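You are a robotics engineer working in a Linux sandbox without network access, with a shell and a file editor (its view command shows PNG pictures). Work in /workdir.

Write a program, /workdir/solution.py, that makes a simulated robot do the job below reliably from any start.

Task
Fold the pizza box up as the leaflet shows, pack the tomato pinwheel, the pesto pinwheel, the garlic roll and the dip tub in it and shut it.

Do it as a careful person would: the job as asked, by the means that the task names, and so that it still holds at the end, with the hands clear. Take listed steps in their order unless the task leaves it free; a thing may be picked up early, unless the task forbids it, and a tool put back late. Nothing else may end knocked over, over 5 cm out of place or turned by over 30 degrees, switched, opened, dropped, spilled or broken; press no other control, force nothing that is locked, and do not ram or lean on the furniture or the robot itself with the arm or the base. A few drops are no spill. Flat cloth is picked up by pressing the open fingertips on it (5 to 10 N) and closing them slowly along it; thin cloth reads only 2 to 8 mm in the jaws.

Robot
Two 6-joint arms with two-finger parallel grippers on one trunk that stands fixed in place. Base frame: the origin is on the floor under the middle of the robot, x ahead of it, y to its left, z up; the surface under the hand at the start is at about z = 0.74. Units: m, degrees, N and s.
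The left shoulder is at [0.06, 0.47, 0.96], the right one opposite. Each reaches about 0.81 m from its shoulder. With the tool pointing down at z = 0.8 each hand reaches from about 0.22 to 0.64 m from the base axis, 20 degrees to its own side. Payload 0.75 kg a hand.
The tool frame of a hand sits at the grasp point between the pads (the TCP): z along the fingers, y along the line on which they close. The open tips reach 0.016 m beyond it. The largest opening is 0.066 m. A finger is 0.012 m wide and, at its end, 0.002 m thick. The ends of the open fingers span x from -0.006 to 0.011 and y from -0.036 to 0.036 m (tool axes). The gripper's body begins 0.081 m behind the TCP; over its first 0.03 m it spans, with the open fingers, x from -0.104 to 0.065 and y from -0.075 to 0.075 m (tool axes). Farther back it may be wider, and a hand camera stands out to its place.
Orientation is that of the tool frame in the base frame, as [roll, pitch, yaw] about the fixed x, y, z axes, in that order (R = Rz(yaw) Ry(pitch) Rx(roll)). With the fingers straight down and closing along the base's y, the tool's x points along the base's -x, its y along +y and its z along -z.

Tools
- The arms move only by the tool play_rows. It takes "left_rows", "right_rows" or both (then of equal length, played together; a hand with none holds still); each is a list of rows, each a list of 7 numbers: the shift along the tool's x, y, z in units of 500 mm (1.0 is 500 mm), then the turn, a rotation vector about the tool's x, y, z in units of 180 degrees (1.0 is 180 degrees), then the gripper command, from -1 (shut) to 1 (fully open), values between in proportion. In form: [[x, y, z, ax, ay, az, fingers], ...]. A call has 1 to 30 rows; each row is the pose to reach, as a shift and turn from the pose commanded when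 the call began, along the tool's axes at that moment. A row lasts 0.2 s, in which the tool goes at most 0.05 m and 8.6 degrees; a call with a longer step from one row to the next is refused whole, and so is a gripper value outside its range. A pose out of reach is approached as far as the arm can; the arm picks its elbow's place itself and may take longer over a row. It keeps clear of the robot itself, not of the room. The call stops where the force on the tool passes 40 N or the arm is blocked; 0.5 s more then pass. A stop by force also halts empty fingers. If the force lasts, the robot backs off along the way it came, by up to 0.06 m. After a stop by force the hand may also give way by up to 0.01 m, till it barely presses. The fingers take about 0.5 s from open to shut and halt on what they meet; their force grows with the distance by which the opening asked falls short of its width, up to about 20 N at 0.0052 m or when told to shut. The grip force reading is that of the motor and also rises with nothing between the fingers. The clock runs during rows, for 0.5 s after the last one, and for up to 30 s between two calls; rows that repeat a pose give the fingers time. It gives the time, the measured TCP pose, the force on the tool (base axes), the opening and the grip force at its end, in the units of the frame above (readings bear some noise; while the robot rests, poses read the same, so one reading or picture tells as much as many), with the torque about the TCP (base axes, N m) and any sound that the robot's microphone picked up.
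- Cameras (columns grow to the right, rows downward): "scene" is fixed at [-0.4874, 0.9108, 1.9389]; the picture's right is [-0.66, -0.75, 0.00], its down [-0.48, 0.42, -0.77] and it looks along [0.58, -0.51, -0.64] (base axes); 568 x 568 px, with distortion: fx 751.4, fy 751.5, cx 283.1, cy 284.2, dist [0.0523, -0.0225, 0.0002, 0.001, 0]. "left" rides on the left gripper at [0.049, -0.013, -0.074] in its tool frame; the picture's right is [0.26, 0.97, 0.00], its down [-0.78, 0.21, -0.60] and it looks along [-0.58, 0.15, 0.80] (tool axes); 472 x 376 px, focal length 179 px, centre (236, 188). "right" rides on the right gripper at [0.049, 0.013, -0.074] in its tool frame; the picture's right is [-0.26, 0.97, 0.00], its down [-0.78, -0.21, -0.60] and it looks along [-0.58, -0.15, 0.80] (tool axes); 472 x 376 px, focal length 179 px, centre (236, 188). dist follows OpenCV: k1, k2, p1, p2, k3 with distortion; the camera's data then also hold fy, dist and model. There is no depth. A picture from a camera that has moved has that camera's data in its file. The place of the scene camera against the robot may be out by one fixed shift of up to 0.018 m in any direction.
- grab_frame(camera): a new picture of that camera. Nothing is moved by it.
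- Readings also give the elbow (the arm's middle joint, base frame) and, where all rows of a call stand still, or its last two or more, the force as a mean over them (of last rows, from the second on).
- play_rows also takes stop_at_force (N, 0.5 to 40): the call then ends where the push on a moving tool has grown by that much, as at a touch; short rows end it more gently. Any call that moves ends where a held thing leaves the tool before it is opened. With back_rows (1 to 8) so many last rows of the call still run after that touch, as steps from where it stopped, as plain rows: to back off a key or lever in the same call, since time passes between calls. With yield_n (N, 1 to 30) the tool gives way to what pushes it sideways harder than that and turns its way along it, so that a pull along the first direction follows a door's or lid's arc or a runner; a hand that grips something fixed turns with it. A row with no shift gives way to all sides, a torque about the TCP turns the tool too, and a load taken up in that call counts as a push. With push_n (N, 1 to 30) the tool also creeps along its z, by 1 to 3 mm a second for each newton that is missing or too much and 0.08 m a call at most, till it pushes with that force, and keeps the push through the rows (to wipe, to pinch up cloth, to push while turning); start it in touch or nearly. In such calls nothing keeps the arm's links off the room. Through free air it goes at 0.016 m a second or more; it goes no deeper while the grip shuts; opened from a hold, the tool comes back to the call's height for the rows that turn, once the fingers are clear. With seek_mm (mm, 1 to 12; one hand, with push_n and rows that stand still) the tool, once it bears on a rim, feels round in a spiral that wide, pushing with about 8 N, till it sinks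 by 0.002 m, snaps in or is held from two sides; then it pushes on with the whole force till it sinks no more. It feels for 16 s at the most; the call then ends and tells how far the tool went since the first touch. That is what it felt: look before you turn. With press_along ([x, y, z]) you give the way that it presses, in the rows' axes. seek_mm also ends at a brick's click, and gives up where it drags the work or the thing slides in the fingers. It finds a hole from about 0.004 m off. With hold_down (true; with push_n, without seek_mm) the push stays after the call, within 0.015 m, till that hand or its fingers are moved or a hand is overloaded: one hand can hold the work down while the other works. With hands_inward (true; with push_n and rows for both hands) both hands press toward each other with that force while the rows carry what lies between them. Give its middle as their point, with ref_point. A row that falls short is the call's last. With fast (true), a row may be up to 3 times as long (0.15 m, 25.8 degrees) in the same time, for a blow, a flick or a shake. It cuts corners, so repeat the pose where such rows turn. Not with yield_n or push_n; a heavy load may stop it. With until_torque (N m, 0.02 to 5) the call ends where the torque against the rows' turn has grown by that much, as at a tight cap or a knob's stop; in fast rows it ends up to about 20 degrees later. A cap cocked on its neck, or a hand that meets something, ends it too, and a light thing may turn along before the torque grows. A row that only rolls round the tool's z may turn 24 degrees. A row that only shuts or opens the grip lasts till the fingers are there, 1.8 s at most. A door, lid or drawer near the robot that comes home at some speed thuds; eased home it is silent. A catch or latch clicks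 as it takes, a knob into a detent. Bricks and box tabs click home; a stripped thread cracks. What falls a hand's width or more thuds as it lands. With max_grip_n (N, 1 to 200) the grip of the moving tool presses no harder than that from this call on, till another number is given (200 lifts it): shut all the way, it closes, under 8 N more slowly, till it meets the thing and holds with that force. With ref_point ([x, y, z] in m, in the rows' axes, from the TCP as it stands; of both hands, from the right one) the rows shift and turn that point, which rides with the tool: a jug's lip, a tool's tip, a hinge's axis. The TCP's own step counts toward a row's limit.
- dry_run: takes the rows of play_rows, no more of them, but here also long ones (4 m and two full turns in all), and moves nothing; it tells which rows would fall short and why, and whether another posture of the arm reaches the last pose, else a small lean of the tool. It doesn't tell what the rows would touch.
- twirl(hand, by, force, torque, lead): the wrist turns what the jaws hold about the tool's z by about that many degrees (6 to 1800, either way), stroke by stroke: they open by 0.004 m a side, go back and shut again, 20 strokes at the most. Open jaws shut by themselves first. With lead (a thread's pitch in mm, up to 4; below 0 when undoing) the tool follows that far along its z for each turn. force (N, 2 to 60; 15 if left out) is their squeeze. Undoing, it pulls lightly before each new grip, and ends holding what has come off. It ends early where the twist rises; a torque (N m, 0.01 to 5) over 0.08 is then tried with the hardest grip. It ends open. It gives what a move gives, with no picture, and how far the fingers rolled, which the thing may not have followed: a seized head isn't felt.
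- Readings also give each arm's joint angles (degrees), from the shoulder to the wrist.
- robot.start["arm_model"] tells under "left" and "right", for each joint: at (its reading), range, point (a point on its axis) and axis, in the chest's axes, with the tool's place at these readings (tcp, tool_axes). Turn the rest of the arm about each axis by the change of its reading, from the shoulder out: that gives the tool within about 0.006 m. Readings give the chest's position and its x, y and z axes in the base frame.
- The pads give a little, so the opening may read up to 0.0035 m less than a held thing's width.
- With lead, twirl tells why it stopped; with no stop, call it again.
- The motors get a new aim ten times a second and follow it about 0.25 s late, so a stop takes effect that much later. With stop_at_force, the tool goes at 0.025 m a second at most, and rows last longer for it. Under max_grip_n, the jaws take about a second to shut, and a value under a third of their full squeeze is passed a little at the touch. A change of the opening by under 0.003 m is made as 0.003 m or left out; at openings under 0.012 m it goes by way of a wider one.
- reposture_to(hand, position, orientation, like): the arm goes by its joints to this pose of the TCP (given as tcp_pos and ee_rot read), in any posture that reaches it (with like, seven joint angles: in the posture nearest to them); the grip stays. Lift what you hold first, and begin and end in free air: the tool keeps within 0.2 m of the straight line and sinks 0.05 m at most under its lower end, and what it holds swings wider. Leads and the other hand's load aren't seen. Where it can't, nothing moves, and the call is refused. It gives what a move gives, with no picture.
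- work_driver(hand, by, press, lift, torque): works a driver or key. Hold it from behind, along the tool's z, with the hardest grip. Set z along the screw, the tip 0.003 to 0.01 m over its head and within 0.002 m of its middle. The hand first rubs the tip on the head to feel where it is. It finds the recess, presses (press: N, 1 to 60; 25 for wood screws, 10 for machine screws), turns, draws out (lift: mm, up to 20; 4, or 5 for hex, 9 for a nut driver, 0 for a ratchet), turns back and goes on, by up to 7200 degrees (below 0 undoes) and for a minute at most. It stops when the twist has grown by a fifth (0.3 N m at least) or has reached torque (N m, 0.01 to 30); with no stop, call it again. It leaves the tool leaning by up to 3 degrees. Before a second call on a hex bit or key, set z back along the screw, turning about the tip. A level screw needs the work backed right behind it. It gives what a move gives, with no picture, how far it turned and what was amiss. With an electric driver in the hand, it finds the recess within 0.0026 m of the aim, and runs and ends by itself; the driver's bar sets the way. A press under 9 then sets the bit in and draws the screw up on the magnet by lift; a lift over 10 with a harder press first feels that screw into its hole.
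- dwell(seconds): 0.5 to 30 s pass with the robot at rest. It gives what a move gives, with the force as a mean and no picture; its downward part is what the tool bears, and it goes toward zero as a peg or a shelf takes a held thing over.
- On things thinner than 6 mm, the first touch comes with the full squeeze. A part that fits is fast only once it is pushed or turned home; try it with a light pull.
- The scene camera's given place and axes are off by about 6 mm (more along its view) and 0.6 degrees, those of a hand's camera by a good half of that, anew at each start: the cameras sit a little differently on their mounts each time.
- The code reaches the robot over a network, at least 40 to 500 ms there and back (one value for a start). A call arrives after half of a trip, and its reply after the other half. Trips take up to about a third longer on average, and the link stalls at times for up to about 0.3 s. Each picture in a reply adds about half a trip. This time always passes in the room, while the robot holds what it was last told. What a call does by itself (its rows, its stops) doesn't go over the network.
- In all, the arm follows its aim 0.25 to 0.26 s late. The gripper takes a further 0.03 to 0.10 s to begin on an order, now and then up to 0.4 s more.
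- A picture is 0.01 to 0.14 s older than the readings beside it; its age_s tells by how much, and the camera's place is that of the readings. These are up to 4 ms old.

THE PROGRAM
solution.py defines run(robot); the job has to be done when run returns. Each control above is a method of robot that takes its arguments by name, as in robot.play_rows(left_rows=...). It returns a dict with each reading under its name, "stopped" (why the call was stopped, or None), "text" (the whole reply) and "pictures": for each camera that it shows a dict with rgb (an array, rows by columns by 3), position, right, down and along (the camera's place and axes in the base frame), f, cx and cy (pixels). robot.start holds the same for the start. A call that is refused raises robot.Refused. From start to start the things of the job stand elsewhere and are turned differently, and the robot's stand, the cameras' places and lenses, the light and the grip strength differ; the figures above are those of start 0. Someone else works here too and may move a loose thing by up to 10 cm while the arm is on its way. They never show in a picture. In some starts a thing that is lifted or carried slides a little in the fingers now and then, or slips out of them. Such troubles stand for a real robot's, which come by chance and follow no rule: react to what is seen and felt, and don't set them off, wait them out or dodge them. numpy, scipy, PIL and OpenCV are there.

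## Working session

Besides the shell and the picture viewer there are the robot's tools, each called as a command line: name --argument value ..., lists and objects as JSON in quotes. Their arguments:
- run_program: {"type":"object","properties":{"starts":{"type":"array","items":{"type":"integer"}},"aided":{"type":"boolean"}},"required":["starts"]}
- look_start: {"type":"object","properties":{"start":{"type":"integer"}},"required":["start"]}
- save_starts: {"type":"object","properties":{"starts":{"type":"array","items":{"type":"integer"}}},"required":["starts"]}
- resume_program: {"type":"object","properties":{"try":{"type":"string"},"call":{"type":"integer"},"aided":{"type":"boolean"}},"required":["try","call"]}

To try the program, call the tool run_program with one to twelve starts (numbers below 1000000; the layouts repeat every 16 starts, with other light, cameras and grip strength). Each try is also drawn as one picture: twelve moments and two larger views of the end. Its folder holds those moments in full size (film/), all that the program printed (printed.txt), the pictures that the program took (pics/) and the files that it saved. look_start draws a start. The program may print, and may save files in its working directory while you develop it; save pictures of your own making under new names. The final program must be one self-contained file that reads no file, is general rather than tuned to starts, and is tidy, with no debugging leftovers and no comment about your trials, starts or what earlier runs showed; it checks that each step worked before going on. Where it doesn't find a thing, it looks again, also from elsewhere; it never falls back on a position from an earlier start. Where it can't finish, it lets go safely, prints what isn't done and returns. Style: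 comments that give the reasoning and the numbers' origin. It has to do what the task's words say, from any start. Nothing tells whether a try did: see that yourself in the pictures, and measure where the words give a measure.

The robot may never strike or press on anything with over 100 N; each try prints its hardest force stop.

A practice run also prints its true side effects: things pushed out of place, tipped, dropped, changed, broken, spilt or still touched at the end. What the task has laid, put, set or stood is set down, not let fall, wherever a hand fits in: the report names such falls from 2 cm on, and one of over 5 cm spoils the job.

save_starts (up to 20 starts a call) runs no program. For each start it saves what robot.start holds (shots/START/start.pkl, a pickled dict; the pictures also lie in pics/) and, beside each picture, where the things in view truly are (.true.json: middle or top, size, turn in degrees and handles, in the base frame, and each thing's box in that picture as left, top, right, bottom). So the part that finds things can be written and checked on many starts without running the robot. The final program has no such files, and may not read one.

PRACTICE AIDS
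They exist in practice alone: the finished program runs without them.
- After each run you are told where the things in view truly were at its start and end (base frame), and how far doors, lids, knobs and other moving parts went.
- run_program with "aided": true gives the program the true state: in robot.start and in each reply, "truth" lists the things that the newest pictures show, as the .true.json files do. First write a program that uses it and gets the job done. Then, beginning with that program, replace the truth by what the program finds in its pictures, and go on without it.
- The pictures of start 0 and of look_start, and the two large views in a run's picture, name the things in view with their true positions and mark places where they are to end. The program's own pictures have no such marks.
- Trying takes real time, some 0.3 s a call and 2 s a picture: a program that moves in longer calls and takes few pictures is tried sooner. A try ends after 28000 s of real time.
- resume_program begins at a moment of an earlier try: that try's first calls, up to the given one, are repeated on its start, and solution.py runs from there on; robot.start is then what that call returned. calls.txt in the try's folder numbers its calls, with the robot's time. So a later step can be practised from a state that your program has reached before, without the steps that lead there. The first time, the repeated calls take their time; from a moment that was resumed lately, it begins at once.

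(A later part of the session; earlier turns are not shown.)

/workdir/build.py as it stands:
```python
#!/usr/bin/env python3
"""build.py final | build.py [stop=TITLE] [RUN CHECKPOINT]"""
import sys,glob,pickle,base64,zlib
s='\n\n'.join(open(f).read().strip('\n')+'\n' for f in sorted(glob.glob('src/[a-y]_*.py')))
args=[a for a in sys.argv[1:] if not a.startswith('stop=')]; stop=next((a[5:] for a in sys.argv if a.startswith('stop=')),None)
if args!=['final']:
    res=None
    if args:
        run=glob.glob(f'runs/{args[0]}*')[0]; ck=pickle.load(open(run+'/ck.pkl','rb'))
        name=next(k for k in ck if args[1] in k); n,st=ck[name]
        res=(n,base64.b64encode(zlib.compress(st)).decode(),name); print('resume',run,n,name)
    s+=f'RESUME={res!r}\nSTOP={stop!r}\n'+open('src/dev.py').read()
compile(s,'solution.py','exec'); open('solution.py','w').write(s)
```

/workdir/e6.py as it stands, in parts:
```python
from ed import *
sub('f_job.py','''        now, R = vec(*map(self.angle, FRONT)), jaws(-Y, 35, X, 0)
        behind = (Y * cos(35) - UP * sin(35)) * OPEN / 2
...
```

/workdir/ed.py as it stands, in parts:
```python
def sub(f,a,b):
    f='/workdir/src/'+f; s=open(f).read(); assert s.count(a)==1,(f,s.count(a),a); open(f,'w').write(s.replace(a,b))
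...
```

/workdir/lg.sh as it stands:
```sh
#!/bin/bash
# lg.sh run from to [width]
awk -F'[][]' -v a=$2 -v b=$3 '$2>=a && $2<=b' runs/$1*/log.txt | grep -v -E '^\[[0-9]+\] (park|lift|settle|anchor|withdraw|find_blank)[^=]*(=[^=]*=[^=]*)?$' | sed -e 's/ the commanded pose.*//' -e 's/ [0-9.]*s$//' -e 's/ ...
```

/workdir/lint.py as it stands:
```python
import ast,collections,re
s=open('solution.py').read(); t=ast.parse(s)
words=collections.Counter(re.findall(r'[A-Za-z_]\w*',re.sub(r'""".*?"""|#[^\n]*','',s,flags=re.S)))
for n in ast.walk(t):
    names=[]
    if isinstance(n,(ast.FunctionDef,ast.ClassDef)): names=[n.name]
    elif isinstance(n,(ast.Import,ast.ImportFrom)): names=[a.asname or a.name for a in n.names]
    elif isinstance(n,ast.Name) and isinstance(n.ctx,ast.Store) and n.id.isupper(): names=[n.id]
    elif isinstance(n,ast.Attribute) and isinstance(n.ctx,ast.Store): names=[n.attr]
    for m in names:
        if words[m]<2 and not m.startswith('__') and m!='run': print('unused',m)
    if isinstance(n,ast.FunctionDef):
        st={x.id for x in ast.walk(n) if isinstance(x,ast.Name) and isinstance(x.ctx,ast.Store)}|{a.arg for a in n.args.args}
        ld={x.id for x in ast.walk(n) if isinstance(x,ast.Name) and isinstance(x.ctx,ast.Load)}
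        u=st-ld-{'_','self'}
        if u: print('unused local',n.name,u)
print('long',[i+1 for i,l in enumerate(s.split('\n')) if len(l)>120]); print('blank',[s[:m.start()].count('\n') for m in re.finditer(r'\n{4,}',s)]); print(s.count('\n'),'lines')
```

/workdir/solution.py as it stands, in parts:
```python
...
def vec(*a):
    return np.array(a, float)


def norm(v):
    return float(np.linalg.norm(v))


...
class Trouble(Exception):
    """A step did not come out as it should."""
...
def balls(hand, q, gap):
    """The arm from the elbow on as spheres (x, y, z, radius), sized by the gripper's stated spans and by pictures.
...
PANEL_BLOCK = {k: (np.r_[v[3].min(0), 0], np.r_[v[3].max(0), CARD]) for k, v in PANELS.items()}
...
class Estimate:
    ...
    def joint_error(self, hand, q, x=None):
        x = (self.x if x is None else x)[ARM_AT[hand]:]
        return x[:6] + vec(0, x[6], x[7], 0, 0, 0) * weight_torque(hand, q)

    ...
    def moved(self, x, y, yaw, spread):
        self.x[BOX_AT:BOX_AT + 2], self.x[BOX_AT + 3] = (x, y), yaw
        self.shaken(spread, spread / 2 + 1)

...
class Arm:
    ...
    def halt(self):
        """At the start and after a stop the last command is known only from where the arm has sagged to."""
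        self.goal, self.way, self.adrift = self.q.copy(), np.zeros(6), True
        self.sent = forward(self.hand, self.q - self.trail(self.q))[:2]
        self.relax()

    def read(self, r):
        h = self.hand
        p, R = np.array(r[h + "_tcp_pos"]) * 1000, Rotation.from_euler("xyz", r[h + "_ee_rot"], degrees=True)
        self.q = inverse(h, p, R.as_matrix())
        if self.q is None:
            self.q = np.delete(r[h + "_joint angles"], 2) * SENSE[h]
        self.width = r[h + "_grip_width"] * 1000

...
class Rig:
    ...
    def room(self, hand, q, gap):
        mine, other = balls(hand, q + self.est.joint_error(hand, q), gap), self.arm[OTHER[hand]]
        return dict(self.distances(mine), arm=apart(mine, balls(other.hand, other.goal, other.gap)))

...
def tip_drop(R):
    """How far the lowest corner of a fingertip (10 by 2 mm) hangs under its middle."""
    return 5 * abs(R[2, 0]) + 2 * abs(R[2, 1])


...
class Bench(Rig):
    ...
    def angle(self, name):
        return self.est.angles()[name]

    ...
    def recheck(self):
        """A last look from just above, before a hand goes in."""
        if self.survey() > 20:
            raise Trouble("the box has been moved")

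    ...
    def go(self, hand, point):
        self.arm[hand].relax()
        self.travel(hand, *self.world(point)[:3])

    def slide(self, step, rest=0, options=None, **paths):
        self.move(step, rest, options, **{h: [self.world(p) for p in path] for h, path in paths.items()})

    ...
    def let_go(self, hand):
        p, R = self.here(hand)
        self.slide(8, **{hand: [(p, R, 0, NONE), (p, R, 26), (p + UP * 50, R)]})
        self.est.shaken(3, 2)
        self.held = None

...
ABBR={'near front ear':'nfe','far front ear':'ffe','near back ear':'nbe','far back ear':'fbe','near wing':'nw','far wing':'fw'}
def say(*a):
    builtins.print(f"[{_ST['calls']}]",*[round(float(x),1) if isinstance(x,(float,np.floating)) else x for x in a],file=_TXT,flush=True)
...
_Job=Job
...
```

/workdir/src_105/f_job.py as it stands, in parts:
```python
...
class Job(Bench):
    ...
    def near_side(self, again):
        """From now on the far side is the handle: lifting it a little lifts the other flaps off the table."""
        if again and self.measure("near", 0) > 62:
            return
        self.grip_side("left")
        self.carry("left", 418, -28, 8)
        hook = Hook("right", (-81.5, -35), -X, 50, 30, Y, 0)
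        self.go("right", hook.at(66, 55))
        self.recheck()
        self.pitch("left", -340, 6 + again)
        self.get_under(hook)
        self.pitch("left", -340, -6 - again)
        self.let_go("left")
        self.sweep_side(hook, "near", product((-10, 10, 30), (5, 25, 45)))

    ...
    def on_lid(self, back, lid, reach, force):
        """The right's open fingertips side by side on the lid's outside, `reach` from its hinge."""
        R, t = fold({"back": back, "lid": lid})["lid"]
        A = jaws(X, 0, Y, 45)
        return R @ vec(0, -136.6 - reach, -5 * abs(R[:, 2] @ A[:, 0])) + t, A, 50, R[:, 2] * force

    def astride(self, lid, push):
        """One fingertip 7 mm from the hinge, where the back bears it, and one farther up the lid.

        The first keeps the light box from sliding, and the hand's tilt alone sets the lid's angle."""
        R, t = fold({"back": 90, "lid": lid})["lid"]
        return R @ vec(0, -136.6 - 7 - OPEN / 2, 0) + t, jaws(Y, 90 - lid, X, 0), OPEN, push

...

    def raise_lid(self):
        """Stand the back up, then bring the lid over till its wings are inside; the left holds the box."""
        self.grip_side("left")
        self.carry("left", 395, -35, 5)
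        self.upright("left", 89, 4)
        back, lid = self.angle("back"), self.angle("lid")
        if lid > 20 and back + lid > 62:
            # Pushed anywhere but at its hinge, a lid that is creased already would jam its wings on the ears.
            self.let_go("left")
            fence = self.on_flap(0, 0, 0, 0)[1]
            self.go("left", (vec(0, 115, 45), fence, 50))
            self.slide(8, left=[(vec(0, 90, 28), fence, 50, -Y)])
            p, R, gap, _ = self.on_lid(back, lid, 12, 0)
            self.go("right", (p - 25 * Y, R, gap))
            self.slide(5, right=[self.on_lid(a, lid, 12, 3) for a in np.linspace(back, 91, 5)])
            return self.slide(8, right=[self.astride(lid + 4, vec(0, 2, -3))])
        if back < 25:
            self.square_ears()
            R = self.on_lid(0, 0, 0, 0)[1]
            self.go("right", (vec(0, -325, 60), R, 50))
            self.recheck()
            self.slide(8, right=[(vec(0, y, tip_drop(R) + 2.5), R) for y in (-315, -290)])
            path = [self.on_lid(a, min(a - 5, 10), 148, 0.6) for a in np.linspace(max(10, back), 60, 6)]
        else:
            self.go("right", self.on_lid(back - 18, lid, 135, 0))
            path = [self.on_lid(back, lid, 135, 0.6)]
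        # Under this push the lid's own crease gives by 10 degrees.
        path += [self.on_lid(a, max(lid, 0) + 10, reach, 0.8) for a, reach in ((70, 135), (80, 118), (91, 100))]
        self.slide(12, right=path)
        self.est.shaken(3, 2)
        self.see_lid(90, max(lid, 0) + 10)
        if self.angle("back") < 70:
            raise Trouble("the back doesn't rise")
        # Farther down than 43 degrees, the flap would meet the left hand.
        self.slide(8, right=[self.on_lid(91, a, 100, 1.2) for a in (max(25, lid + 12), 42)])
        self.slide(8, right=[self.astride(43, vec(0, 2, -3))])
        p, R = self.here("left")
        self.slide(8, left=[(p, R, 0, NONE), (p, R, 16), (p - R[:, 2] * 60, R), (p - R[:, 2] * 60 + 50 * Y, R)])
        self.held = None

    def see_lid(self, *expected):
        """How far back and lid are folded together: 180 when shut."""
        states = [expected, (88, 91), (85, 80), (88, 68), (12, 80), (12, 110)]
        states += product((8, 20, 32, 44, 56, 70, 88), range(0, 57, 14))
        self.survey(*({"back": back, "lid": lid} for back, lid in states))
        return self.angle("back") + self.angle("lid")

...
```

resume_program --try "106_start1321" --call 382 --aided true

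```text
start 1321: the program ran to its end; ended at 971 s after 61 calls; force stops 0; side effects: none; picture: runs/112_start1321/film.png
truly, at the start (base frame, m): pizza box middle [0.394, -0.04, 0.741], turned 166.0 degrees; tomato pinwheel middle [0.487, 0.24, 0.764], turned -57.0 degrees; pizza box inside top [0.393, -0.042, 0.743], turned 166.0 degrees; pesto pinwheel middle [0.543, 0.307, 0.764], turned 73.0 degrees; garlic roll middle [0.607, 0.247, 0.767], turned -87.0 degrees; dip tub middle [0.661, 0.314, 0.767], turned -87.0 degrees; pizza box right side middle [0.29, -0.014, 0.741], turned to -0.0 degrees (shut 90.0, open 0.0); pizza box back wall middle [0.366, -0.148, 0.741], turned to -0.0 degrees (shut 90.0, open 0.0); pizza box right back ear middle [0.263, -0.122, 0.741], turned to 0.0 degrees (shut 90.0, open 0.0); pizza box front wall middle [0.421, 0.068, 0.741], turned to -0.0 degrees (shut 90.0, open 0.0); pizza box left side middle [0.497, -0.066, 0.741], turned to -0.0 degrees (shut 90.0, open 0.0); pizza box right front ear middle [0.318, 0.095, 0.741], turned to -0.0 degrees (shut 90.0, open 0.0); pizza box left back ear middle [0.469, -0.174, 0.741], turned to 0.0 degrees (shut 90.0, open 0.0); pizza box wall top middle [0.428, 0.096, 0.741], turned to -0.0 degrees (shut 90.0, open 0.0); pizza box lid middle [0.34, -0.251, 0.741], turned to -0.0 degrees (shut 90.0, open 0.0); pizza box right lid wing middle [0.246, -0.231, 0.741], turned to 0.0 degrees (shut 90.0, open 0.0)
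truly, at the end (base frame, m): pizza box middle [0.387, -0.028, 0.741], turned -177.0 degrees; pizza box back wall middle [0.391, -0.116, 0.767], turned to 87.6 degrees (shut 90.0, open 0.0); serving board middle [0.573, 0.277, 0.746], turned -87.0 degrees; pizza box wall top middle [0.383, 0.055, 0.792], turned to 90.1 degrees (shut 90.0, open 0.0); pizza box front wall middle [0.383, 0.059, 0.767], turned to 89.4 degrees (shut 90.0, open 0.0); pizza box right lid wing middle [0.312, -0.036, 0.77], turned to 96.4 degrees (shut 90.0, open 0.0); pizza box inner wall middle [0.383, 0.052, 0.767], turned to 89.1 degrees (shut 90.0, open 0.0); pizza box right side middle [0.305, -0.032, 0.767], turned to 89.6 degrees (shut 90.0, open 0.0); pizza box lid middle [0.387, -0.035, 0.79], turned to 93.7 degrees (shut 90.0, open 0.0)
truly, parts that move: pizza box right side turns from 90 (shut) to 0 (open) degrees: -0 at the start, -0 to 89.6 on the way, 89.6 at the end; pizza box back wall turns from 90 (shut) to 0 (open) degrees: -0 at the start, -0 to 88.5 on the way, 87.6 at the end; pizza box right back ear turns from 90 (shut) to 0 (open) degrees: 0 at the start, 0 to 110.2 on the way, 89.4 at the end; pizza box front wall turns from 90 (shut) to 0 (open) degrees: -0 at the start, -0 to 89.4 on the way, 89.4 at the end; pizza box left side turns from 90 (shut) to 0 (open) degrees: -0 at the start, -0 to 89.5 on the way, 89.5 at the end; pizza box right front ear turns from 90 (shut) to 0 (open) degrees: -0 at the start, -0 to 89.6 on the way, 89.6 at the end; pizza box left back ear turns from 90 (shut) to 0 (open) degrees: 0 at the start, 0 to 107.5 on the way, 89.4 at the end; pizza box wall top turns from 90 (shut) to 0 (open) degrees: -0 at the start, -0 to 90.2 on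 the way, 90.1 at the end
[385] shutting the lid: hack
[446] The box is folded, packed and shut.
```

```bash
cd /workdir && ./lg.sh 112 360 520 190
```

```text
[385] PRINT shutting the lid: hack
[386] anchor<withdraw pizza=[393,-26,741,4] far=90 top=90 inner=89 front=89 fbe=93 nbe=94 back=16 near=89 lid=-8 nw=97 
[389] withdraw r5 w=65.8 F=9 fw=92 
[390] park<withdraw r15 w=65.8 F=7 flap=62 
[394]    survey est [395.6 -26.    4.5] err [ 2.6 -0.   0.5] flap=69/62 nw=94/97
[397]    survey est [395.5 -26.    4.5] err [2.5 0.  0.5] flap=70/62 nw=94/97
[398] pinch<grip_side l23 w=37.7 F=11  
[401]    survey est [395.6 -25.9   4.5] err [2.6 0.1 0.5] flap=71/62 nw=94/97
[402] pinch<grip_side l12 w=1.8 F=7  
[403] carry<raise_lid l3 w=1.8 F=11 pizza=[393,-30,742,4] 
[404] upright<raise_lid l2 w=1.8 F=10 
[405] square_ears<raise_lid r17 w=65.8 F=9  
[408]    survey est [394.3 -29.5   4.9] err [ 2.3  0.5 -0.1] flap=71/62 nw=94/97
[409] square_ears<raise_lid r14 w=65.8 F=10 fbe=108 nbe=110 nfe=90 
[410] square_ears<raise_lid r10 w=65.8 F=5 fbe=93 nbe=94 
[411] raise_lid<shut r21 w=49.9 F=4  
[414]    survey est [394.  -29.7   5. ] err [ 3.   0.3 -0. ] flap=71/62 nw=94/97
[415] raise_lid<shut r11 w=49.9 F=8  
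[416] raise_lid<shut r30 w=49.9 F=10 back=67 lid=43 
[419]    survey est [393.  -29.7   4.9] err [ 2.   0.3 -0.1] flap=68/62 nw=94/97
[420] raise_lid<shut r8 w=49.9 F=10 back=79 lid=58 
[421] raise_lid<shut r19 w=64.5 F=11 pizza=[389,-29,742,5] 
[422] raise_lid<shut l17 w=15.9 F=10 
[423] tuck<<genexpr> r9 w=65.0 F=11 fbe=90 nbe=89 back=85 lid=71 
[424] tuck<<genexpr> l6 w=49.9 F=9  
[426] survey<survey 
[427]    survey est [391.1 -28.    4.1] err [ 3.1 -2.   0.1] back=89/85 lid=67/71 flap=65/62 fbe=94/90 nw=94/97
[428] tuck<<genexpr> l16 w=49.9 F=10 flap=112 
[429] tuck<<genexpr> l6 w=49.9 F=3 r6 w=65.5 F=12 lid=76 
[430] tuck<<genexpr> l4 w=49.9 F=3 r4 w=65.5 F=13 lid=81 
[431] tuck<<genexpr> l3 w=49.9 F=8 r3 w=65.5 F=14 flap=104 
[432] tuck<<genexpr> l7 w=49.9 F=10 flap=92 
[433] tuck<<genexpr> r9 w=65.5 F=13 back=88 lid=93 flap=87 
[434] tuck<<genexpr> r12 w=65.3 F=12  
[437]    survey est [390.6 -28.    3.9] err [3.6 0.  0.9] fbe=94/89
[439] shut<shut  
[442]    survey est [389.3 -28.2   2.9] err [ 2.3 -0.2 -0.1] fbe=94/89
[442] == done shutting the lid t 951.9 front=89 top=90 inner=89 back=88 lid=94 flap=86 far=90 fbe=89 fw=91 near=90 nfe=90 nbe=89 nw=96
[446] PRINT The box is folded, packed and shut.
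```

```bash
cd /workdir && python3 - <<'EOF' &&
from ed import *
f='f_job.py'
sub(f,'''            self.go("right", (vec(0, -325, 60), R, 50))
            self.recheck()
            self.slide(8, right=[(vec(0, y, tip_drop(R) + 2.5), R) for y in (-315, -290)])
''','''            # The flap's edge stands out to y = -326 at most; the hand comes down well behind it.
            self.go("right", (vec(0, -355, 90), R, 50))
            self.recheck()
            self.slide(8, right=[(vec(0, y, tip_drop(R) + 2.5), R) for y in (-335, -290)])
''')
sub(f,'''            # Pushed anywhere but at its hinge, a lid that is creased already would jam its wings on the ears.
            self.let_go("left")
''','''            self.let_go("left")
''')
sub(f,'''            self.slide(5, right=[self.on_lid(a, lid, 12, 3) for a in np.linspace(back, 91, 5)])
            return self.slide(8, right=[self.astride(lid + 4, vec(0, 2, -3))])
''','''            return self.push_hinge(back, lid, lid + 4)
''')
sub(f,'''        self.see_lid(90, max(lid, 0) + 10)
        if self.angle("back") < 70:
            raise Trouble("the back doesn't rise")
        # Farther down than 43 degrees, the flap would meet the left hand.
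        self.slide(8, right=[self.on_lid(91, a, 100, 1.2) for a in (max(25, lid + 12), 42)])
        self.slide(8, right=[self.astride(43, vec(0, 2, -3))])
''','''        if self.see_lid(90, max(lid, 0) + 10) < 80:
            raise Trouble("the lid doesn't rise")
        # Farther down than 43 degrees, the flap would meet the left hand.
        if self.angle("back") < 80:
            self.push_hinge(self.angle("back"), self.angle("lid"), 43)
        else:
            self.slide(8, right=[self.on_lid(91, a, 100, 1.2) for a in (max(25, lid + 12), 42)])
            self.slide(8, right=[self.astride(43, vec(0, 2, -3))])
''')
sub(f,'''    def raise_lid(self):
''','''    def push_hinge(self, back, lid, to):
        """Pushed anywhere else, a lid that is creased already gives way before the back and jams on the ears."""
        self.slide(5, right=[self.on_lid(a, lid, 12, 3) for a in np.linspace(back, 91, 5)])
        self.slide(8, right=[self.astride(to, vec(0, 2, -3))])

    def raise_lid(self):
''')
EOF
cat > hack_1321.py <<'EOF'
_restore=restore
def restore(rig):
    _restore(rig); _ST['calls']=385
    for a in rig.arm.values(): a.read(rig.robot.start); a.halt()
    rig.arm['left'].gap=0; rig.arm['right'].gap=50
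    rig.est.moved(395,-30,5,3)
_shut=_Job.shut
def shut(s,again):
    if not again: raise Trouble('hack')
    _shut(s,again)
_Job.shut=shut
EOF
python3 build.py 107 "dip tub" && cat hack_1321.py >> solution.py; grep -c push_hinge solution.py
```

```text
resume runs/107_start1321 364 packing the dip tub
3
```

resume_program --try "106_start1321" --call 382 --aided true

```text
start 1321: the program ran to its end; ended at 976 s after 61 calls; force stops 0; side effects: none; picture: runs/113_start1321/film.png
truly, at the start (base frame, m): pizza box middle [0.394, -0.04, 0.741], turned 166.0 degrees; tomato pinwheel middle [0.487, 0.24, 0.764], turned -57.0 degrees; pizza box inside top [0.393, -0.042, 0.743], turned 166.0 degrees; pesto pinwheel middle [0.543, 0.307, 0.764], turned 73.0 degrees; garlic roll middle [0.607, 0.247, 0.767], turned -87.0 degrees; dip tub middle [0.661, 0.314, 0.767], turned -87.0 degrees; pizza box right side middle [0.29, -0.014, 0.741], turned to -0.0 degrees (shut 90.0, open 0.0); pizza box back wall middle [0.366, -0.148, 0.741], turned to -0.0 degrees (shut 90.0, open 0.0); pizza box right back ear middle [0.263, -0.122, 0.741], turned to 0.0 degrees (shut 90.0, open 0.0); pizza box front wall middle [0.421, 0.068, 0.741], turned to -0.0 degrees (shut 90.0, open 0.0); pizza box left side middle [0.497, -0.066, 0.741], turned to -0.0 degrees (shut 90.0, open 0.0); pizza box right front ear middle [0.318, 0.095, 0.741], turned to -0.0 degrees (shut 90.0, open 0.0); pizza box left back ear middle [0.469, -0.174, 0.741], turned to 0.0 degrees (shut 90.0, open 0.0); pizza box wall top middle [0.428, 0.096, 0.741], turned to -0.0 degrees (shut 90.0, open 0.0); pizza box lid middle [0.34, -0.251, 0.741], turned to -0.0 degrees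 (shut 90.0, open 0.0); pizza box right lid wing middle [0.246, -0.231, 0.741], turned to 0.0 degrees (shut 90.0, open 0.0)
truly, at the end (base frame, m): pizza box middle [0.394, -0.016, 0.741], turned -177.0 degrees; pizza box back wall middle [0.399, -0.104, 0.767], turned to 87.5 degrees (shut 90.0, open 0.0); serving board middle [0.573, 0.277, 0.746], turned -87.0 degrees; pizza box wall top middle [0.389, 0.067, 0.792], turned to 90.1 degrees (shut 90.0, open 0.0); pizza box front wall middle [0.389, 0.071, 0.767], turned to 89.4 degrees (shut 90.0, open 0.0); pizza box inner wall middle [0.389, 0.064, 0.767], turned to 89.1 degrees (shut 90.0, open 0.0); pizza box lid flap middle [0.39, 0.059, 0.772], turned to 87.4 degrees (shut 90.0, open 0.0); pizza box right lid wing middle [0.32, -0.024, 0.773], turned to 97.1 degrees (shut 90.0, open 0.0); pizza box right side middle [0.313, -0.021, 0.767], turned to 89.6 degrees (shut 90.0, open 0.0); pizza box lid middle [0.394, -0.023, 0.792], turned to 92.2 degrees (shut 90.0, open 0.0)
truly, parts that move: pizza box right side turns from 90 (shut) to 0 (open) degrees: -0 at the start, -0 to 89.6 on the way, 89.6 at the end; pizza box back wall turns from 90 (shut) to 0 (open) degrees: -0 at the start, -0 to 90.6 on the way, 87.5 at the end; pizza box right back ear turns from 90 (shut) to 0 (open) degrees: 0 at the start, 0 to 110.4 on the way, 89.4 at the end; pizza box front wall turns from 90 (shut) to 0 (open) degrees: -0 at the start, -0 to 89.4 on the way, 89.4 at the end; pizza box left side turns from 90 (shut) to 0 (open) degrees: -0 at the start, -0 to 89.6 on the way, 89.6 at the end; pizza box right front ear turns from 90 (shut) to 0 (open) degrees: -0 at the start, -0 to 89.6 on the way, 89.6 at the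 end; pizza box left back ear turns from 90 (shut) to 0 (open) degrees: 0 at the start, 0 to 108.1 on the way, 89.8 at the end; pizza box wall top turns from 90 (shut) to 0 (open) degrees: -0 at the start, -0 to 90.2 on the way, 90.1 at the end
[385] shutting the lid: hack
[446] The box is folded, packed and shut.
```

```bash
cd /workdir && ./lg.sh 113 410 520 190
```

```text
[410] square_ears<raise_lid r10 w=65.8 F=5 fbe=93 nbe=94 
[411] raise_lid<shut r19 w=49.9 F=4  
[414]    survey est [394.5 -30.6   4.9] err [ 3.5  0.4 -0.1] flap=70/62 nw=94/97
[415] raise_lid<shut r17 w=49.9 F=9  
[416] raise_lid<shut r30 w=49.9 F=9 back=67 lid=43 
[419]    survey est [393.2 -29.9   5.2] err [3.2 0.1 0.2] flap=68/62 nw=94/97
[420] push_hinge<raise_lid r28 w=49.7 F=13 back=91 lid=35 
[421] push_hinge<raise_lid r19 w=64.5 F=5 lid=43 
[422] raise_lid<shut l17 w=16.1 F=9 pizza=[391,-24,741,4] 
[423] tuck<<genexpr> r9 w=64.7 F=10 lid=67 
[424] tuck<<genexpr> l6 w=49.9 F=9  
[426] survey<survey 
[427]    survey est [393.9 -23.2   4.3] err [2.9 0.8 0.3] nw=94/97
[428] tuck<<genexpr> l15 w=49.9 F=11 flap=116 
[429] tuck<<genexpr> l6 w=49.9 F=2 r6 w=64.7 F=14 lid=74 flap=126 
[430] tuck<<genexpr> l4 w=49.9 F=3 r4 w=64.0 F=15 pizza=[395,-20,741,4] lid=78 
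[431] tuck<<genexpr> l3 w=49.9 F=9 r3 w=64.0 F=17 lid=81 
[432] tuck<<genexpr> l7 w=49.9 F=10 flap=96 
[433] tuck<<genexpr> r9 w=64.2 F=16 pizza=[395,-16,741,4] lid=92 flap=89 
[434] tuck<<genexpr> r12 w=64.5 F=11 fbe=90 nbe=89 back=88 
[437]    survey est [396.6 -15.9   3.7] err [2.6 0.1 0.7] fbe=94/90 nw=94/97
[439] shut<shut  
[442]    survey est [396.4 -16.1   3.6] err [ 2.4 -0.1  0.6] fbe=94/90 nw=94/97
[442] == done shutting the lid t 957.2 front=89 top=90 inner=89 back=88 lid=92 flap=87 far=90 fbe=90 fw=92 near=90 nfe=90 nbe=89 nw=97
[446] PRINT The box is folded, packed and shut.
```

```bash
cd /workdir && cat > hack_route.py <<'EOF'
_route=_Job.route
def route(s,hand,q1,gap):
    track=_route(s,hand,q1,gap); g=max(gap,s.arm[hand].gap); worst=[]
    for k,q in enumerate([s.arm[hand].goal]+track):
        b=balls(hand,q+s.est.joint_error(hand,q),g); p,r=b[:,:3],b[:,3]
        for name,(R,t) in s.shape.items():
            P=(p-t)@R; d=np.linalg.norm(P-np.clip(P,*PANEL_BLOCK[name]),axis=1)-r
            worst.append((d.min(),name,k,int(d.argmin())))
        rm=s.room(hand,q,g)
        for n in('arm','food','leaflet'): worst.append((rm[n],n,k,-1))
    fr=[]; f_=inspect.currentframe().f_back
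    while f_ and f_.f_code.co_name not in('attempt','run'):
        if f_.f_code.co_name not in('travel','go'): fr.append(f'{f_.f_code.co_name}')
        f_=f_.f_back
    seen=set(); out=[]
    for d,n,k,i in sorted(worst):
        if d<14 and n not in seen: seen.add(n); out.append(f'{ABBR.get(n,n)}:{d:.0f}@{k}/{len(track)}b{i}')
    if out: say('ROUTE',hand[0],'<'.join(fr[:3]),*out[:3])
    return track
_Job.route=route
EOF
python3 build.py && cat hack_route.py >> solution.py
```

```text
(no output)
```

run_program --starts '[1324,1325]' --aided true

```text
start 1324: the program ran to its end; ended at 901 s after 414 calls; force stops 0; side effects: none; picture: runs/114_start1324/film.png
truly, at the start (base frame, m): pizza box middle [0.436, -0.01, 0.741], turned 170.0 degrees; tomato pinwheel middle [0.328, 0.251, 0.764], turned -59.0 degrees; pizza box inside top [0.436, -0.012, 0.743], turned 170.0 degrees; pesto pinwheel middle [0.387, 0.316, 0.764], turned 71.0 degrees; garlic roll middle [0.448, 0.253, 0.767], turned -89.0 degrees; dip tub middle [0.505, 0.317, 0.767], turned -89.0 degrees; serving board middle [0.415, 0.284, 0.746], turned -89.0 degrees; pizza box right back ear middle [0.312, -0.101, 0.741], turned to 0.0 degrees (shut 90.0, open 0.0); pizza box right side middle [0.331, 0.009, 0.741], turned to 0.0 degrees (shut 90.0, open 0.0); pizza box back wall middle [0.416, -0.12, 0.741], turned to -0.0 degrees (shut 90.0, open 0.0); pizza box inner wall middle [0.465, 0.155, 0.741], turned to 0.0 degrees (shut 90.0, open 0.0); pizza box right front ear middle [0.351, 0.119, 0.741], turned to -0.0 degrees (shut 90.0, open 0.0); pizza box right lid wing middle [0.302, -0.211, 0.741], turned to 0.0 degrees (shut 90.0, open 0.0); pizza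 box wall top middle [0.461, 0.128, 0.741], turned to -0.0 degrees (shut 90.0, open 0.0); pizza box front wall middle [0.456, 0.1, 0.741], turned to -0.0 degrees (shut 90.0, open 0.0); pizza box lid middle [0.398, -0.225, 0.741], turned to 0.0 degrees (shut 90.0, open 0.0)
truly, at the end (base frame, m): pizza box middle [0.395, -0.024, 0.741], turned -176.0 degrees; serving board middle [0.415, 0.284, 0.746], turned -89.0 degrees; pizza box back wall middle [0.402, -0.111, 0.767], turned to 87.6 degrees (shut 90.0, open 0.0); pizza box wall top middle [0.389, 0.06, 0.792], turned to 90.1 degrees (shut 90.0, open 0.0); pizza box front wall middle [0.388, 0.063, 0.767], turned to 89.4 degrees (shut 90.0, open 0.0); pizza box lid flap middle [0.389, 0.052, 0.772], turned to 87.6 degrees (shut 90.0, open 0.0); pizza box right lid wing middle [0.321, -0.033, 0.773], turned to 97.4 degrees (shut 90.0, open 0.0); pizza box right side middle [0.313, -0.03, 0.767], turned to 89.6 degrees (shut 90.0, open 0.0); pizza box lid middle [0.395, -0.031, 0.792], turned to 92.1 degrees (shut 90.0, open 0.0)
truly, parts that move: pizza box right back ear turns from 90 (shut) to 0 (open) degrees: 0 at the start, -16.4 to 172 on the way, 91.1 at the end; pizza box right side turns from 90 (shut) to 0 (open) degrees: 0 at the start, -5.1 to 142.7 on the way, 89.6 at the end; pizza box back wall turns from 90 (shut) to 0 (open) degrees: -0 at the start, -0.8 to 90.6 on the way, 87.6 at the end; pizza box inner wall turns from 90 (shut) to 0 (open) degrees: 0 at the start, 0 to 110.7 on the way, 89.1 at the end; pizza box right front ear turns from 90 (shut) to 0 (open) degrees: -0 at the start, -16.5 to 154.5 on the way, 89.6 at the end; pizza box right lid wing turns from 90 (shut) to 0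 (open) degrees: 0 at the start, 0 to 172 on the way, 97.4 at the end; pizza box wall top turns from 90 (shut) to 0 (open) degrees: -0 at the start, -0 to 97.6 on the way, 90.1 at the end; pizza box front wall turns from 90 (shut) to 0 (open) degrees: -0 at the start, -0 to 91.2 on the way, 89.4 at the end
[414] The box is folded, packed and shut.

start 1325: the program ran to its end; ended at 1023 s after 416 calls; force stops 0; side effects: none; picture: runs/114_start1325/film.png
truly, at the start (base frame, m): pizza box middle [0.416, -0.017, 0.741], turned -172.0 degrees; tomato pinwheel middle [0.354, 0.251, 0.764], turned -53.0 degrees; pizza box inside top [0.416, -0.019, 0.743], turned -172.0 degrees; pesto pinwheel middle [0.406, 0.321, 0.764], turned 77.0 degrees; garlic roll middle [0.473, 0.264, 0.767], turned -83.0 degrees; dip tub middle [0.523, 0.335, 0.767], turned -83.0 degrees; pizza box right side middle [0.31, -0.032, 0.741], turned to 0.0 degrees (shut 90.0, open 0.0); pizza box right front ear middle [0.294, 0.079, 0.741], turned to -0.0 degrees (shut 90.0, open 0.0); pizza box front wall middle [0.399, 0.094, 0.741], turned to -0.0 degrees (shut 90.0, open 0.0); pizza box wall top middle [0.395, 0.122, 0.741], turned to -0.0 degrees (shut 90.0, open 0.0); pizza box right back ear middle [0.327, -0.142, 0.741], turned to 0.0 degrees (shut 90.0, open 0.0); pizza box inner wall middle [0.391, 0.149, 0.741], turned to 0.0 degrees (shut 90.0, open 0.0); pizza box back wall middle [0.432, -0.127, 0.741], turned to -0.0 degrees (shut 90.0, open 0.0); pizza box left side middle [0.521, -0.001, 0.741], turned to 0.0 degrees (shut 90.0, open 0.0); pizza box left front ear middle [0.505, 0.11, 0.741], turned to -0.0 degrees (shut 90.0, open 0.0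); serving board middle [0.437, 0.293, 0.746], turned -83.0 degrees
truly, at the end (base frame, m): pizza box middle [0.388, -0.027, 0.741], turned -176.0 degrees; serving board middle [0.437, 0.293, 0.746], turned -83.0 degrees; pizza box back wall middle [0.394, -0.115, 0.767], turned to 87.7 degrees (shut 90.0, open 0.0); pizza box wall top middle [0.383, 0.056, 0.792], turned to 89.2 degrees (shut 90.0, open 0.0); pizza box front wall middle [0.383, 0.059, 0.767], turned to 89.4 degrees (shut 90.0, open 0.0); pizza box inner wall middle [0.383, 0.052, 0.767], turned to 90.0 degrees (shut 90.0, open 0.0); pizza box right lid wing middle [0.314, -0.036, 0.771], turned to 97.1 degrees (shut 90.0, open 0.0); pizza box lid flap middle [0.383, 0.048, 0.769], turned to 86.7 degrees (shut 90.0, open 0.0); pizza box right side middle [0.307, -0.033, 0.767], turned to 89.4 degrees (shut 90.0, open 0.0); pizza box lid middle [0.389, -0.034, 0.79], turned to 93.0 degrees (shut 90.0, open 0.0)
truly, parts that move: pizza box right side turns from 90 (shut) to 0 (open) degrees: 0 at the start, -4.4 to 144.3 on the way, 89.4 at the end; pizza box right front ear turns from 90 (shut) to 0 (open) degrees: -0 at the start, -22 to 156.6 on the way, 89.6 at the end; pizza box front wall turns from 90 (shut) to 0 (open) degrees: -0 at the start, -0 to 90.8 on the way, 89.4 at the end; pizza box wall top turns from 90 (shut) to 0 (open) degrees: -0 at the start, -0 to 96.4 on the way, 89.2 at the end; pizza box right back ear turns from 90 (shut) to 0 (open) degrees: 0 at the start, -22 to 172 on the way, 91.1 at the end; pizza box inner wall turns from 90 (shut) to 0 (open) degrees: 0 at the start, 0 to 108.2 on the way, 90 at the end; pizza box back wall turns from 90 (shut) to 0 (open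) degrees: -0 at the start, -0.8 to 90.7 on the way, 87.7 at the end; pizza box left side turns from 90 (shut) to 0 (open) degrees: 0 at the start, 0 to 139.4 on the way, 89.4 at the end
[317] packing the pesto pinwheel: stopped in row 7 (left hand): the held thing left the tool; the commanded pose is now the measured one
[416] The box is folded, packed and shut.
```

```bash
cd /workdir && for d in runs/114*; do echo $d; grep -E "ROUTE|PRINT" $d/log.txt | cut -c1-150; done
```

```text
runs/114_start1324
[70] ROUTE r far_side near:14@10/10b1
[243] ROUTE r pin<lid_flap lid:-2@9/9b1 flap:3@7/9b1
[303] ROUTE r park<lid_flap flap:5@0/15b1
[414] PRINT The box is folded, packed and shut.
runs/114_start1325
[59] ROUTE r far_side near:14@11/11b1
[231] ROUTE r pin<lid_flap lid:1@10/10b0
[286] ROUTE r park<lid_flap flap:5@0/14b1
[317] PRINT packing the pesto pinwheel: stopped in row 7 (left hand): the held thing left the tool; the commanded pose is now the measured one
[416] PRINT The box is folded, packed and shut.
```

```bash
cd /workdir && python3 build.py final && python3 lint.py && cp solution.py final_115.py && rm -rf src_115 && cp -r src src_115 && diff final_105.py final_115.py
```

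```text
long []
blank []
1844 lines
1701a1702,1706
>     def push_hinge(self, back, lid, to):
>         """Pushed anywhere else, a lid that is creased already gives way before the back and jams on the ears."""
>         self.slide(5, right=[self.on_lid(a, lid, 12, 3) for a in np.linspace(back, 91, 5)])
>         self.slide(8, right=[self.astride(to, vec(0, 2, -3))])
> 
1709d1713
<             # Pushed anywhere but at its hinge, a lid that is creased already would jam its wings on the ears.
1716,1717c1720
<             self.slide(5, right=[self.on_lid(a, lid, 12, 3) for a in np.linspace(back, 91, 5)])
<             return self.slide(8, right=[self.astride(lid + 4, vec(0, 2, -3))])
---
>             return self.push_hinge(back, lid, lid + 4)
1721c1724,1725
<             self.go("right", (vec(0, -325, 60), R, 50))
---
>             # The flap's edge stands out to y = -326 at most; the hand comes down well behind it.
>             self.go("right", (vec(0, -355, 90), R, 50))
1723c1727
<             self.slide(8, right=[(vec(0, y, tip_drop(R) + 2.5), R) for y in (-315, -290)])
---
>             self.slide(8, right=[(vec(0, y, tip_drop(R) + 2.5), R) for y in (-335, -290)])
1732,1734c1736,1737
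<         self.see_lid(90, max(lid, 0) + 10)
<         if self.angle("back") < 70:
<             raise Trouble("the back doesn't rise")
---
>         if self.see_lid(90, max(lid, 0) + 10) < 80:
>             raise Trouble("the lid doesn't rise")
1736,1737c1739,1743
<         self.slide(8, right=[self.on_lid(91, a, 100, 1.2) for a in (max(25, lid + 12), 42)])
<         self.slide(8, right=[self.astride(43, vec(0, 2, -3))])
---
>         if self.angle("back") < 80:
>             self.push_hinge(self.angle("back"), self.angle("lid"), 43)
>         else:
>             self.slide(8, right=[self.on_lid(91, a, 100, 1.2) for a in (max(25, lid + 12), 42)])
>             self.slide(8, right=[self.astride(43, vec(0, 2, -3))])
```

run_program --starts '[1326,1327,1328,1329,1330,1331,1332,1333,1334,1335,1336,1337]'

```text
start 1326: the program ran to its end; ended at 847 s after 411 calls; force stops 0; side effects: none; picture: runs/115_start1326/film.png
truly, at the start (base frame, m): pizza box middle [0.425, -0.042, 0.741], turned -159.0 degrees; tomato pinwheel middle [0.379, 0.229, 0.764], turned -60.0 degrees; pizza box inside top [0.426, -0.044, 0.743], turned -159.0 degrees; pesto pinwheel middle [0.439, 0.294, 0.764], turned 70.0 degrees; garlic roll middle [0.499, 0.23, 0.767], turned -90.0 degrees; dip tub middle [0.557, 0.295, 0.767], turned -90.0 degrees; pizza box right front ear middle [0.286, 0.025, 0.741], turned to -0.0 degrees (shut 90.0, open 0.0); pizza box right side middle [0.325, -0.08, 0.741], turned to -0.0 degrees (shut 90.0, open 0.0); serving board middle [0.467, 0.262, 0.746], turned -90.0 degrees; pizza box front wall middle [0.385, 0.062, 0.741], turned to -0.0 degrees (shut 90.0, open 0.0); pizza box inner wall middle [0.366, 0.115, 0.741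], turned to 0.0 degrees (shut 90.0, open 0.0); pizza box wall top middle [0.375, 0.089, 0.741], turned to -0.0 degrees (shut 90.0, open 0.0); pizza box right back ear middle [0.364, -0.184, 0.741], turned to 0.0 degrees (shut 90.0, open 0.0); pizza box left front ear middle [0.485, 0.101, 0.741], turned to -0.0 degrees (shut 90.0, open 0.0); pizza box back wall middle [0.464, -0.147, 0.741], turned to -0.0 degrees (shut 90.0, open 0.0); pizza box left side middle [0.525, -0.005, 0.741], turned to 0.0 degrees (shut 90.0, open 0.0)
truly, at the end (base frame, m): pizza box middle [0.399, -0.025, 0.741], turned -175.0 degrees; serving board middle [0.467, 0.262, 0.746], turned -90.0 degrees; pizza box back wall middle [0.407, -0.112, 0.767], turned to 87.7 degrees (shut 90.0, open 0.0); pizza box wall top middle [0.391, 0.058, 0.792], turned to 88.7 degrees (shut 90.0, open 0.0); pizza box front wall middle [0.391, 0.061, 0.767], turned to 89.4 degrees (shut 90.0, open 0.0); pizza box lid flap middle [0.392, 0.05, 0.772], turned to 87.6 degrees (shut 90.0, open 0.0); pizza box right lid wing middle [0.325, -0.036, 0.772], turned to 96.6 degrees (shut 90.0, open 0.0); pizza box right side middle [0.317, -0.033, 0.767], turned to 89.4 degrees (shut 90.0, open 0.0); pizza box lid middle [0.4, -0.032, 0.792], turned to 92.1 degrees (shut 90.0, open 0.0)
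truly, parts that move: pizza box right front ear turns from 90 (shut) to 0 (open) degrees: -0 at the start, -10.4 to 154.1 on the way, 89.6 at the end; pizza box right side turns from 90 (shut) to 0 (open) degrees: -0 at the start, -2.8 to 140.9 on the way, 89.4 at the end; pizza box front wall turns from 90 (shut) to 0 (open) degrees: -0 at the start, -0 to 91.4 on the way, 89.4 at the end; pizza box inner wall turns from 90 (shut) to 0 (open) degrees: 0 at the start, 0 to 110.5 on the way, 90.5 at the end; pizza box wall top turns from 90 (shut) to 0 (open) degrees: -0 at the start, -0 to 96.8 on the way, 88.7 at the end; pizza box right back ear turns from 90 (shut) to 0 (open) degrees: 0 at the start, -10.4 to 172 on the way, 91.9 at the end; pizza box left front ear turns from 90 (shut) to 0 (open) degrees: -0 at the start, -15.6 to 147.8 on the way, 89.6 at the end; pizza box back wall turns from 90 (shut) to 0 (open) degrees: -0 at the start, -1 to 90.6 on the way, 87.7 at the end
The box is folded, packed and shut.

start 1327: the program ran to its end; ended at 894 s after 409 calls; force stops 0; side effects: none; picture: runs/115_start1327/film.png
truly, at the start (base frame, m): pizza box middle [0.462, -0.059, 0.741], turned 172.0 degrees; tomato pinwheel middle [0.397, 0.281, 0.764], turned -74.0 degrees; pizza box inside top [0.461, -0.06, 0.743], turned 172.0 degrees; pesto pinwheel middle [0.471, 0.328, 0.764], turned 56.0 degrees; garlic roll middle [0.513, 0.251, 0.767], turned -104.0 degrees; dip tub middle [0.585, 0.299, 0.767], turned -104.0 degrees; pizza box right side middle [0.356, -0.044, 0.741], turned to 0.0 degrees (shut 90.0, open 0.0); pizza box right front ear middle [0.371, 0.067, 0.741], turned to -0.0 degrees (shut 90.0, open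 0.0); pizza box right back ear middle [0.341, -0.155, 0.741], turned to 0.0 degrees (shut 90.0, open 0.0); pizza box front wall middle [0.476, 0.052, 0.741], turned to -0.0 degrees (shut 90.0, open 0.0); pizza box wall top middle [0.48, 0.08, 0.741], turned to -0.0 degrees (shut 90.0, open 0.0); pizza box inner wall middle [0.484, 0.108, 0.741], turned to 0.0 degrees (shut 90.0, open 0.0); pizza box back wall middle [0.447, -0.169, 0.741], turned to -0.0 degrees (shut 90.0, open 0.0); pizza box right lid wing middle [0.337, -0.265, 0.741], turned to 0.0 degrees (shut 90.0, open 0.0); pizza box left side middle [0.567, -0.073, 0.741], turned to 0.0 degrees (shut 90.0, open 0.0); pizza box left front ear middle [0.582, 0.039, 0.741], turned to -0.0 degrees (shut 90.0, open 0.0)
truly, at the end (base frame, m): pizza box middle [0.401, -0.026, 0.741], turned -176.0 degrees; serving board middle [0.49, 0.29, 0.746], turned -104.0 degrees; pizza box back wall middle [0.406, -0.113, 0.767], turned to 87.7 degrees (shut 90.0, open 0.0); pizza box wall top middle [0.396, 0.057, 0.792], turned to 89.0 degrees (shut 90.0, open 0.0); pizza box front wall middle [0.396, 0.061, 0.767], turned to 89.4 degrees (shut 90.0, open 0.0); pizza box lid flap middle [0.396, 0.049, 0.772], turned to 87.8 degrees (shut 90.0, open 0.0); pizza box right lid wing middle [0.327, -0.034, 0.773], turned to 97.1 degrees (shut 90.0, open 0.0); pizza box right side middle [0.319, -0.031, 0.767], turned to 89.5 degrees (shut 90.0, open 0.0); pizza box lid middle [0.401, -0.033, 0.792], turned to 91.9 degrees (shut 90.0, open 0.0)
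truly, parts that move: pizza box right side turns from 90 (shut) to 0 (open) degrees: 0 at the start, -8.3 to 143.5 on the way, 89.5 at the end; pizza box right front ear turns from 90 (shut) to 0 (open) degrees: -0 at the start, -18.5 to 156.2 on the way, 89.6 at the end; pizza box right back ear turns from 90 (shut) to 0 (open) degrees: 0 at the start, -18.5 to 172 on the way, 91.7 at the end; pizza box front wall turns from 90 (shut) to 0 (open) degrees: -0 at the start, -0 to 91.2 on the way, 89.4 at the end; pizza box wall top turns from 90 (shut) to 0 (open) degrees: -0 at the start, -0 to 97.6 on the way, 89 at the end; pizza box inner wall turns from 90 (shut) to 0 (open) degrees: 0 at the start, 0 to 110.8 on the way, 90.1 at the end; pizza box back wall turns from 90 (shut) to 0 (open) degrees: -0 at the start, -1.4 to 90.6 on the way, 87.7 at the end; pizza box right lid wing turns from 90 (shut) to 0 (open) degrees: 0 at the start, 0 to 172 on the way, 97.1 at the end
The box is folded, packed and shut.

start 1328: the program ran to its end; ended at 854 s after 411 calls; force stops 0; side effects: none; picture: runs/115_start1328/film.png
truly, at the start (base frame, m): pizza box middle [0.477, -0.007, 0.741], turned -158.0 degrees; tomato pinwheel middle [0.357, 0.265, 0.764], turned -60.0 degrees; pizza box inside top [0.478, -0.008, 0.743], turned -158.0 degrees; pesto pinwheel middle [0.417, 0.329, 0.764], turned 70.0 degrees; garlic roll middle [0.477, 0.265, 0.767], turned -90.0 degrees; dip tub middle [0.535, 0.33, 0.767], turned -90.0 degrees; pizza box right front ear middle [0.336, 0.057, 0.741], turned to -0.0 degrees (shut 90.0, open 0.0); pizza box right side middle [0.379, -0.047, 0.741], turned to 0.0 degrees (shut 90.0, open 0.0);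 pizza box front wall middle [0.435, 0.097, 0.741], turned to -0.0 degrees (shut 90.0, open 0.0); pizza box wall top middle [0.424, 0.123, 0.741], turned to -0.0 degrees (shut 90.0, open 0.0); pizza box inner wall middle [0.414, 0.149, 0.741], turned to 0.0 degrees (shut 90.0, open 0.0); pizza box right back ear middle [0.421, -0.15, 0.741], turned to 0.0 degrees (shut 90.0, open 0.0); serving board middle [0.445, 0.297, 0.746], turned -90.0 degrees; pizza box back wall middle [0.52, -0.11, 0.741], turned to -0.0 degrees (shut 90.0, open 0.0); pizza box left front ear middle [0.534, 0.138, 0.741], turned to -0.0 degrees (shut 90.0, open 0.0); pizza box left side middle [0.576, 0.033, 0.741], turned to 0.0 degrees (shut 90.0, open 0.0)
truly, at the end (base frame, m): pizza box middle [0.393, -0.021, 0.741], turned -175.0 degrees; pizza box inside top [0.393, -0.023, 0.743], turned -175.0 degrees; serving board middle [0.445, 0.297, 0.746], turned -90.0 degrees; pizza box back wall middle [0.4, -0.109, 0.767], turned to 87.8 degrees (shut 90.0, open 0.0); pizza box wall top middle [0.386, 0.062, 0.792], turned to 89.5 degrees (shut 90.0, open 0.0); pizza box front wall middle [0.386, 0.065, 0.767], turned to 89.4 degrees (shut 90.0, open 0.0); pizza box inner wall middle [0.386, 0.058, 0.767], turned to 89.7 degrees (shut 90.0, open 0.0); pizza box lid flap middle [0.387, 0.054, 0.77], turned to 87.2 degrees (shut 90.0, open 0.0); pizza box right lid wing middle [0.319, -0.031, 0.772], turned to 96.7 degrees (shut 90.0, open 0.0); pizza box right side middle [0.311, -0.028, 0.767], turned to 89.4 degrees (shut 90.0, open 0.0); pizza box lid middle [0.393, -0.028, 0.791], turned to 92.5 degrees (shut 90.0, open 0.0)
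truly, parts that move: pizza box right front ear turns from 90 (shut) to 0 (open) degrees: -0 at the start, -20.4 to 146.7 on the way, 89.6 at the end; pizza box right side turns from 90 (shut) to 0 (open) degrees: 0 at the start, -3 to 143.8 on the way, 89.4 at the end; pizza box front wall turns from 90 (shut) to 0 (open) degrees: -0 at the start, -0 to 90.9 on the way, 89.4 at the end; pizza box wall top turns from 90 (shut) to 0 (open) degrees: -0 at the start, -0 to 97.6 on the way, 89.5 at the end; pizza box inner wall turns from 90 (shut) to 0 (open) degrees: 0 at the start, 0 to 110.9 on the way, 89.7 at the end; pizza box right back ear turns from 90 (shut) to 0 (open) degrees: 0 at the start, -20.3 to 172 on the way, 92.8 at the end; pizza box back wall turns from 90 (shut) to 0 (open) degrees: -0 at the start, -0.7 to 90.6 on the way, 87.8 at the end; pizza box left front ear turns from 90 (shut) to 0 (open) degrees: -0 at the start, -11.6 to 145.4 on the way, 89.6 at the end
The box is folded, packed and shut.

start 1329: the program ran to its end; ended at 996 s after 411 calls; force stops 0; side effects: none; picture: runs/115_start1329/film.png
truly, at the start (base frame, m): pizza box middle [0.445, -0.038, 0.741], turned 170.0 degrees; tomato pinwheel middle [0.37, 0.253, 0.764], turned -40.0 degrees; pizza box inside top [0.445, -0.04, 0.743], turned 170.0 degrees; pesto pinwheel middle [0.404, 0.334, 0.764], turned 90.0 degrees; garlic roll middle [0.483, 0.295, 0.767], turned -70.0 degrees; dip tub middle [0.515, 0.375, 0.767], turned -70.0 degrees; pizza box right side middle [0.341, -0.019, 0.741], turned to 0.0 degrees (shut 90.0, open 0.0); pizza box right front ear middle [0.361, 0.092, 0.741], turned to -0.0 degrees (shut 90.0, open 0.0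); pizza box right back ear middle [0.321, -0.128, 0.741], turned to 0.0 degrees (shut 90.0, open 0.0); serving board middle [0.442, 0.314, 0.746], turned -70.0 degrees; pizza box front wall middle [0.466, 0.072, 0.741], turned to -0.0 degrees (shut 90.0, open 0.0); pizza box back wall middle [0.425, -0.148, 0.741], turned to -0.0 degrees (shut 90.0, open 0.0); pizza box wall top middle [0.471, 0.1, 0.741], turned to -0.0 degrees (shut 90.0, open 0.0); pizza box inner wall middle [0.476, 0.127, 0.741], turned to 0.0 degrees (shut 90.0, open 0.0); pizza box right lid wing middle [0.31, -0.239, 0.741], turned to 0.0 degrees (shut 90.0, open 0.0); pizza box left side middle [0.55, -0.058, 0.741], turned to 0.0 degrees (shut 90.0, open 0.0)
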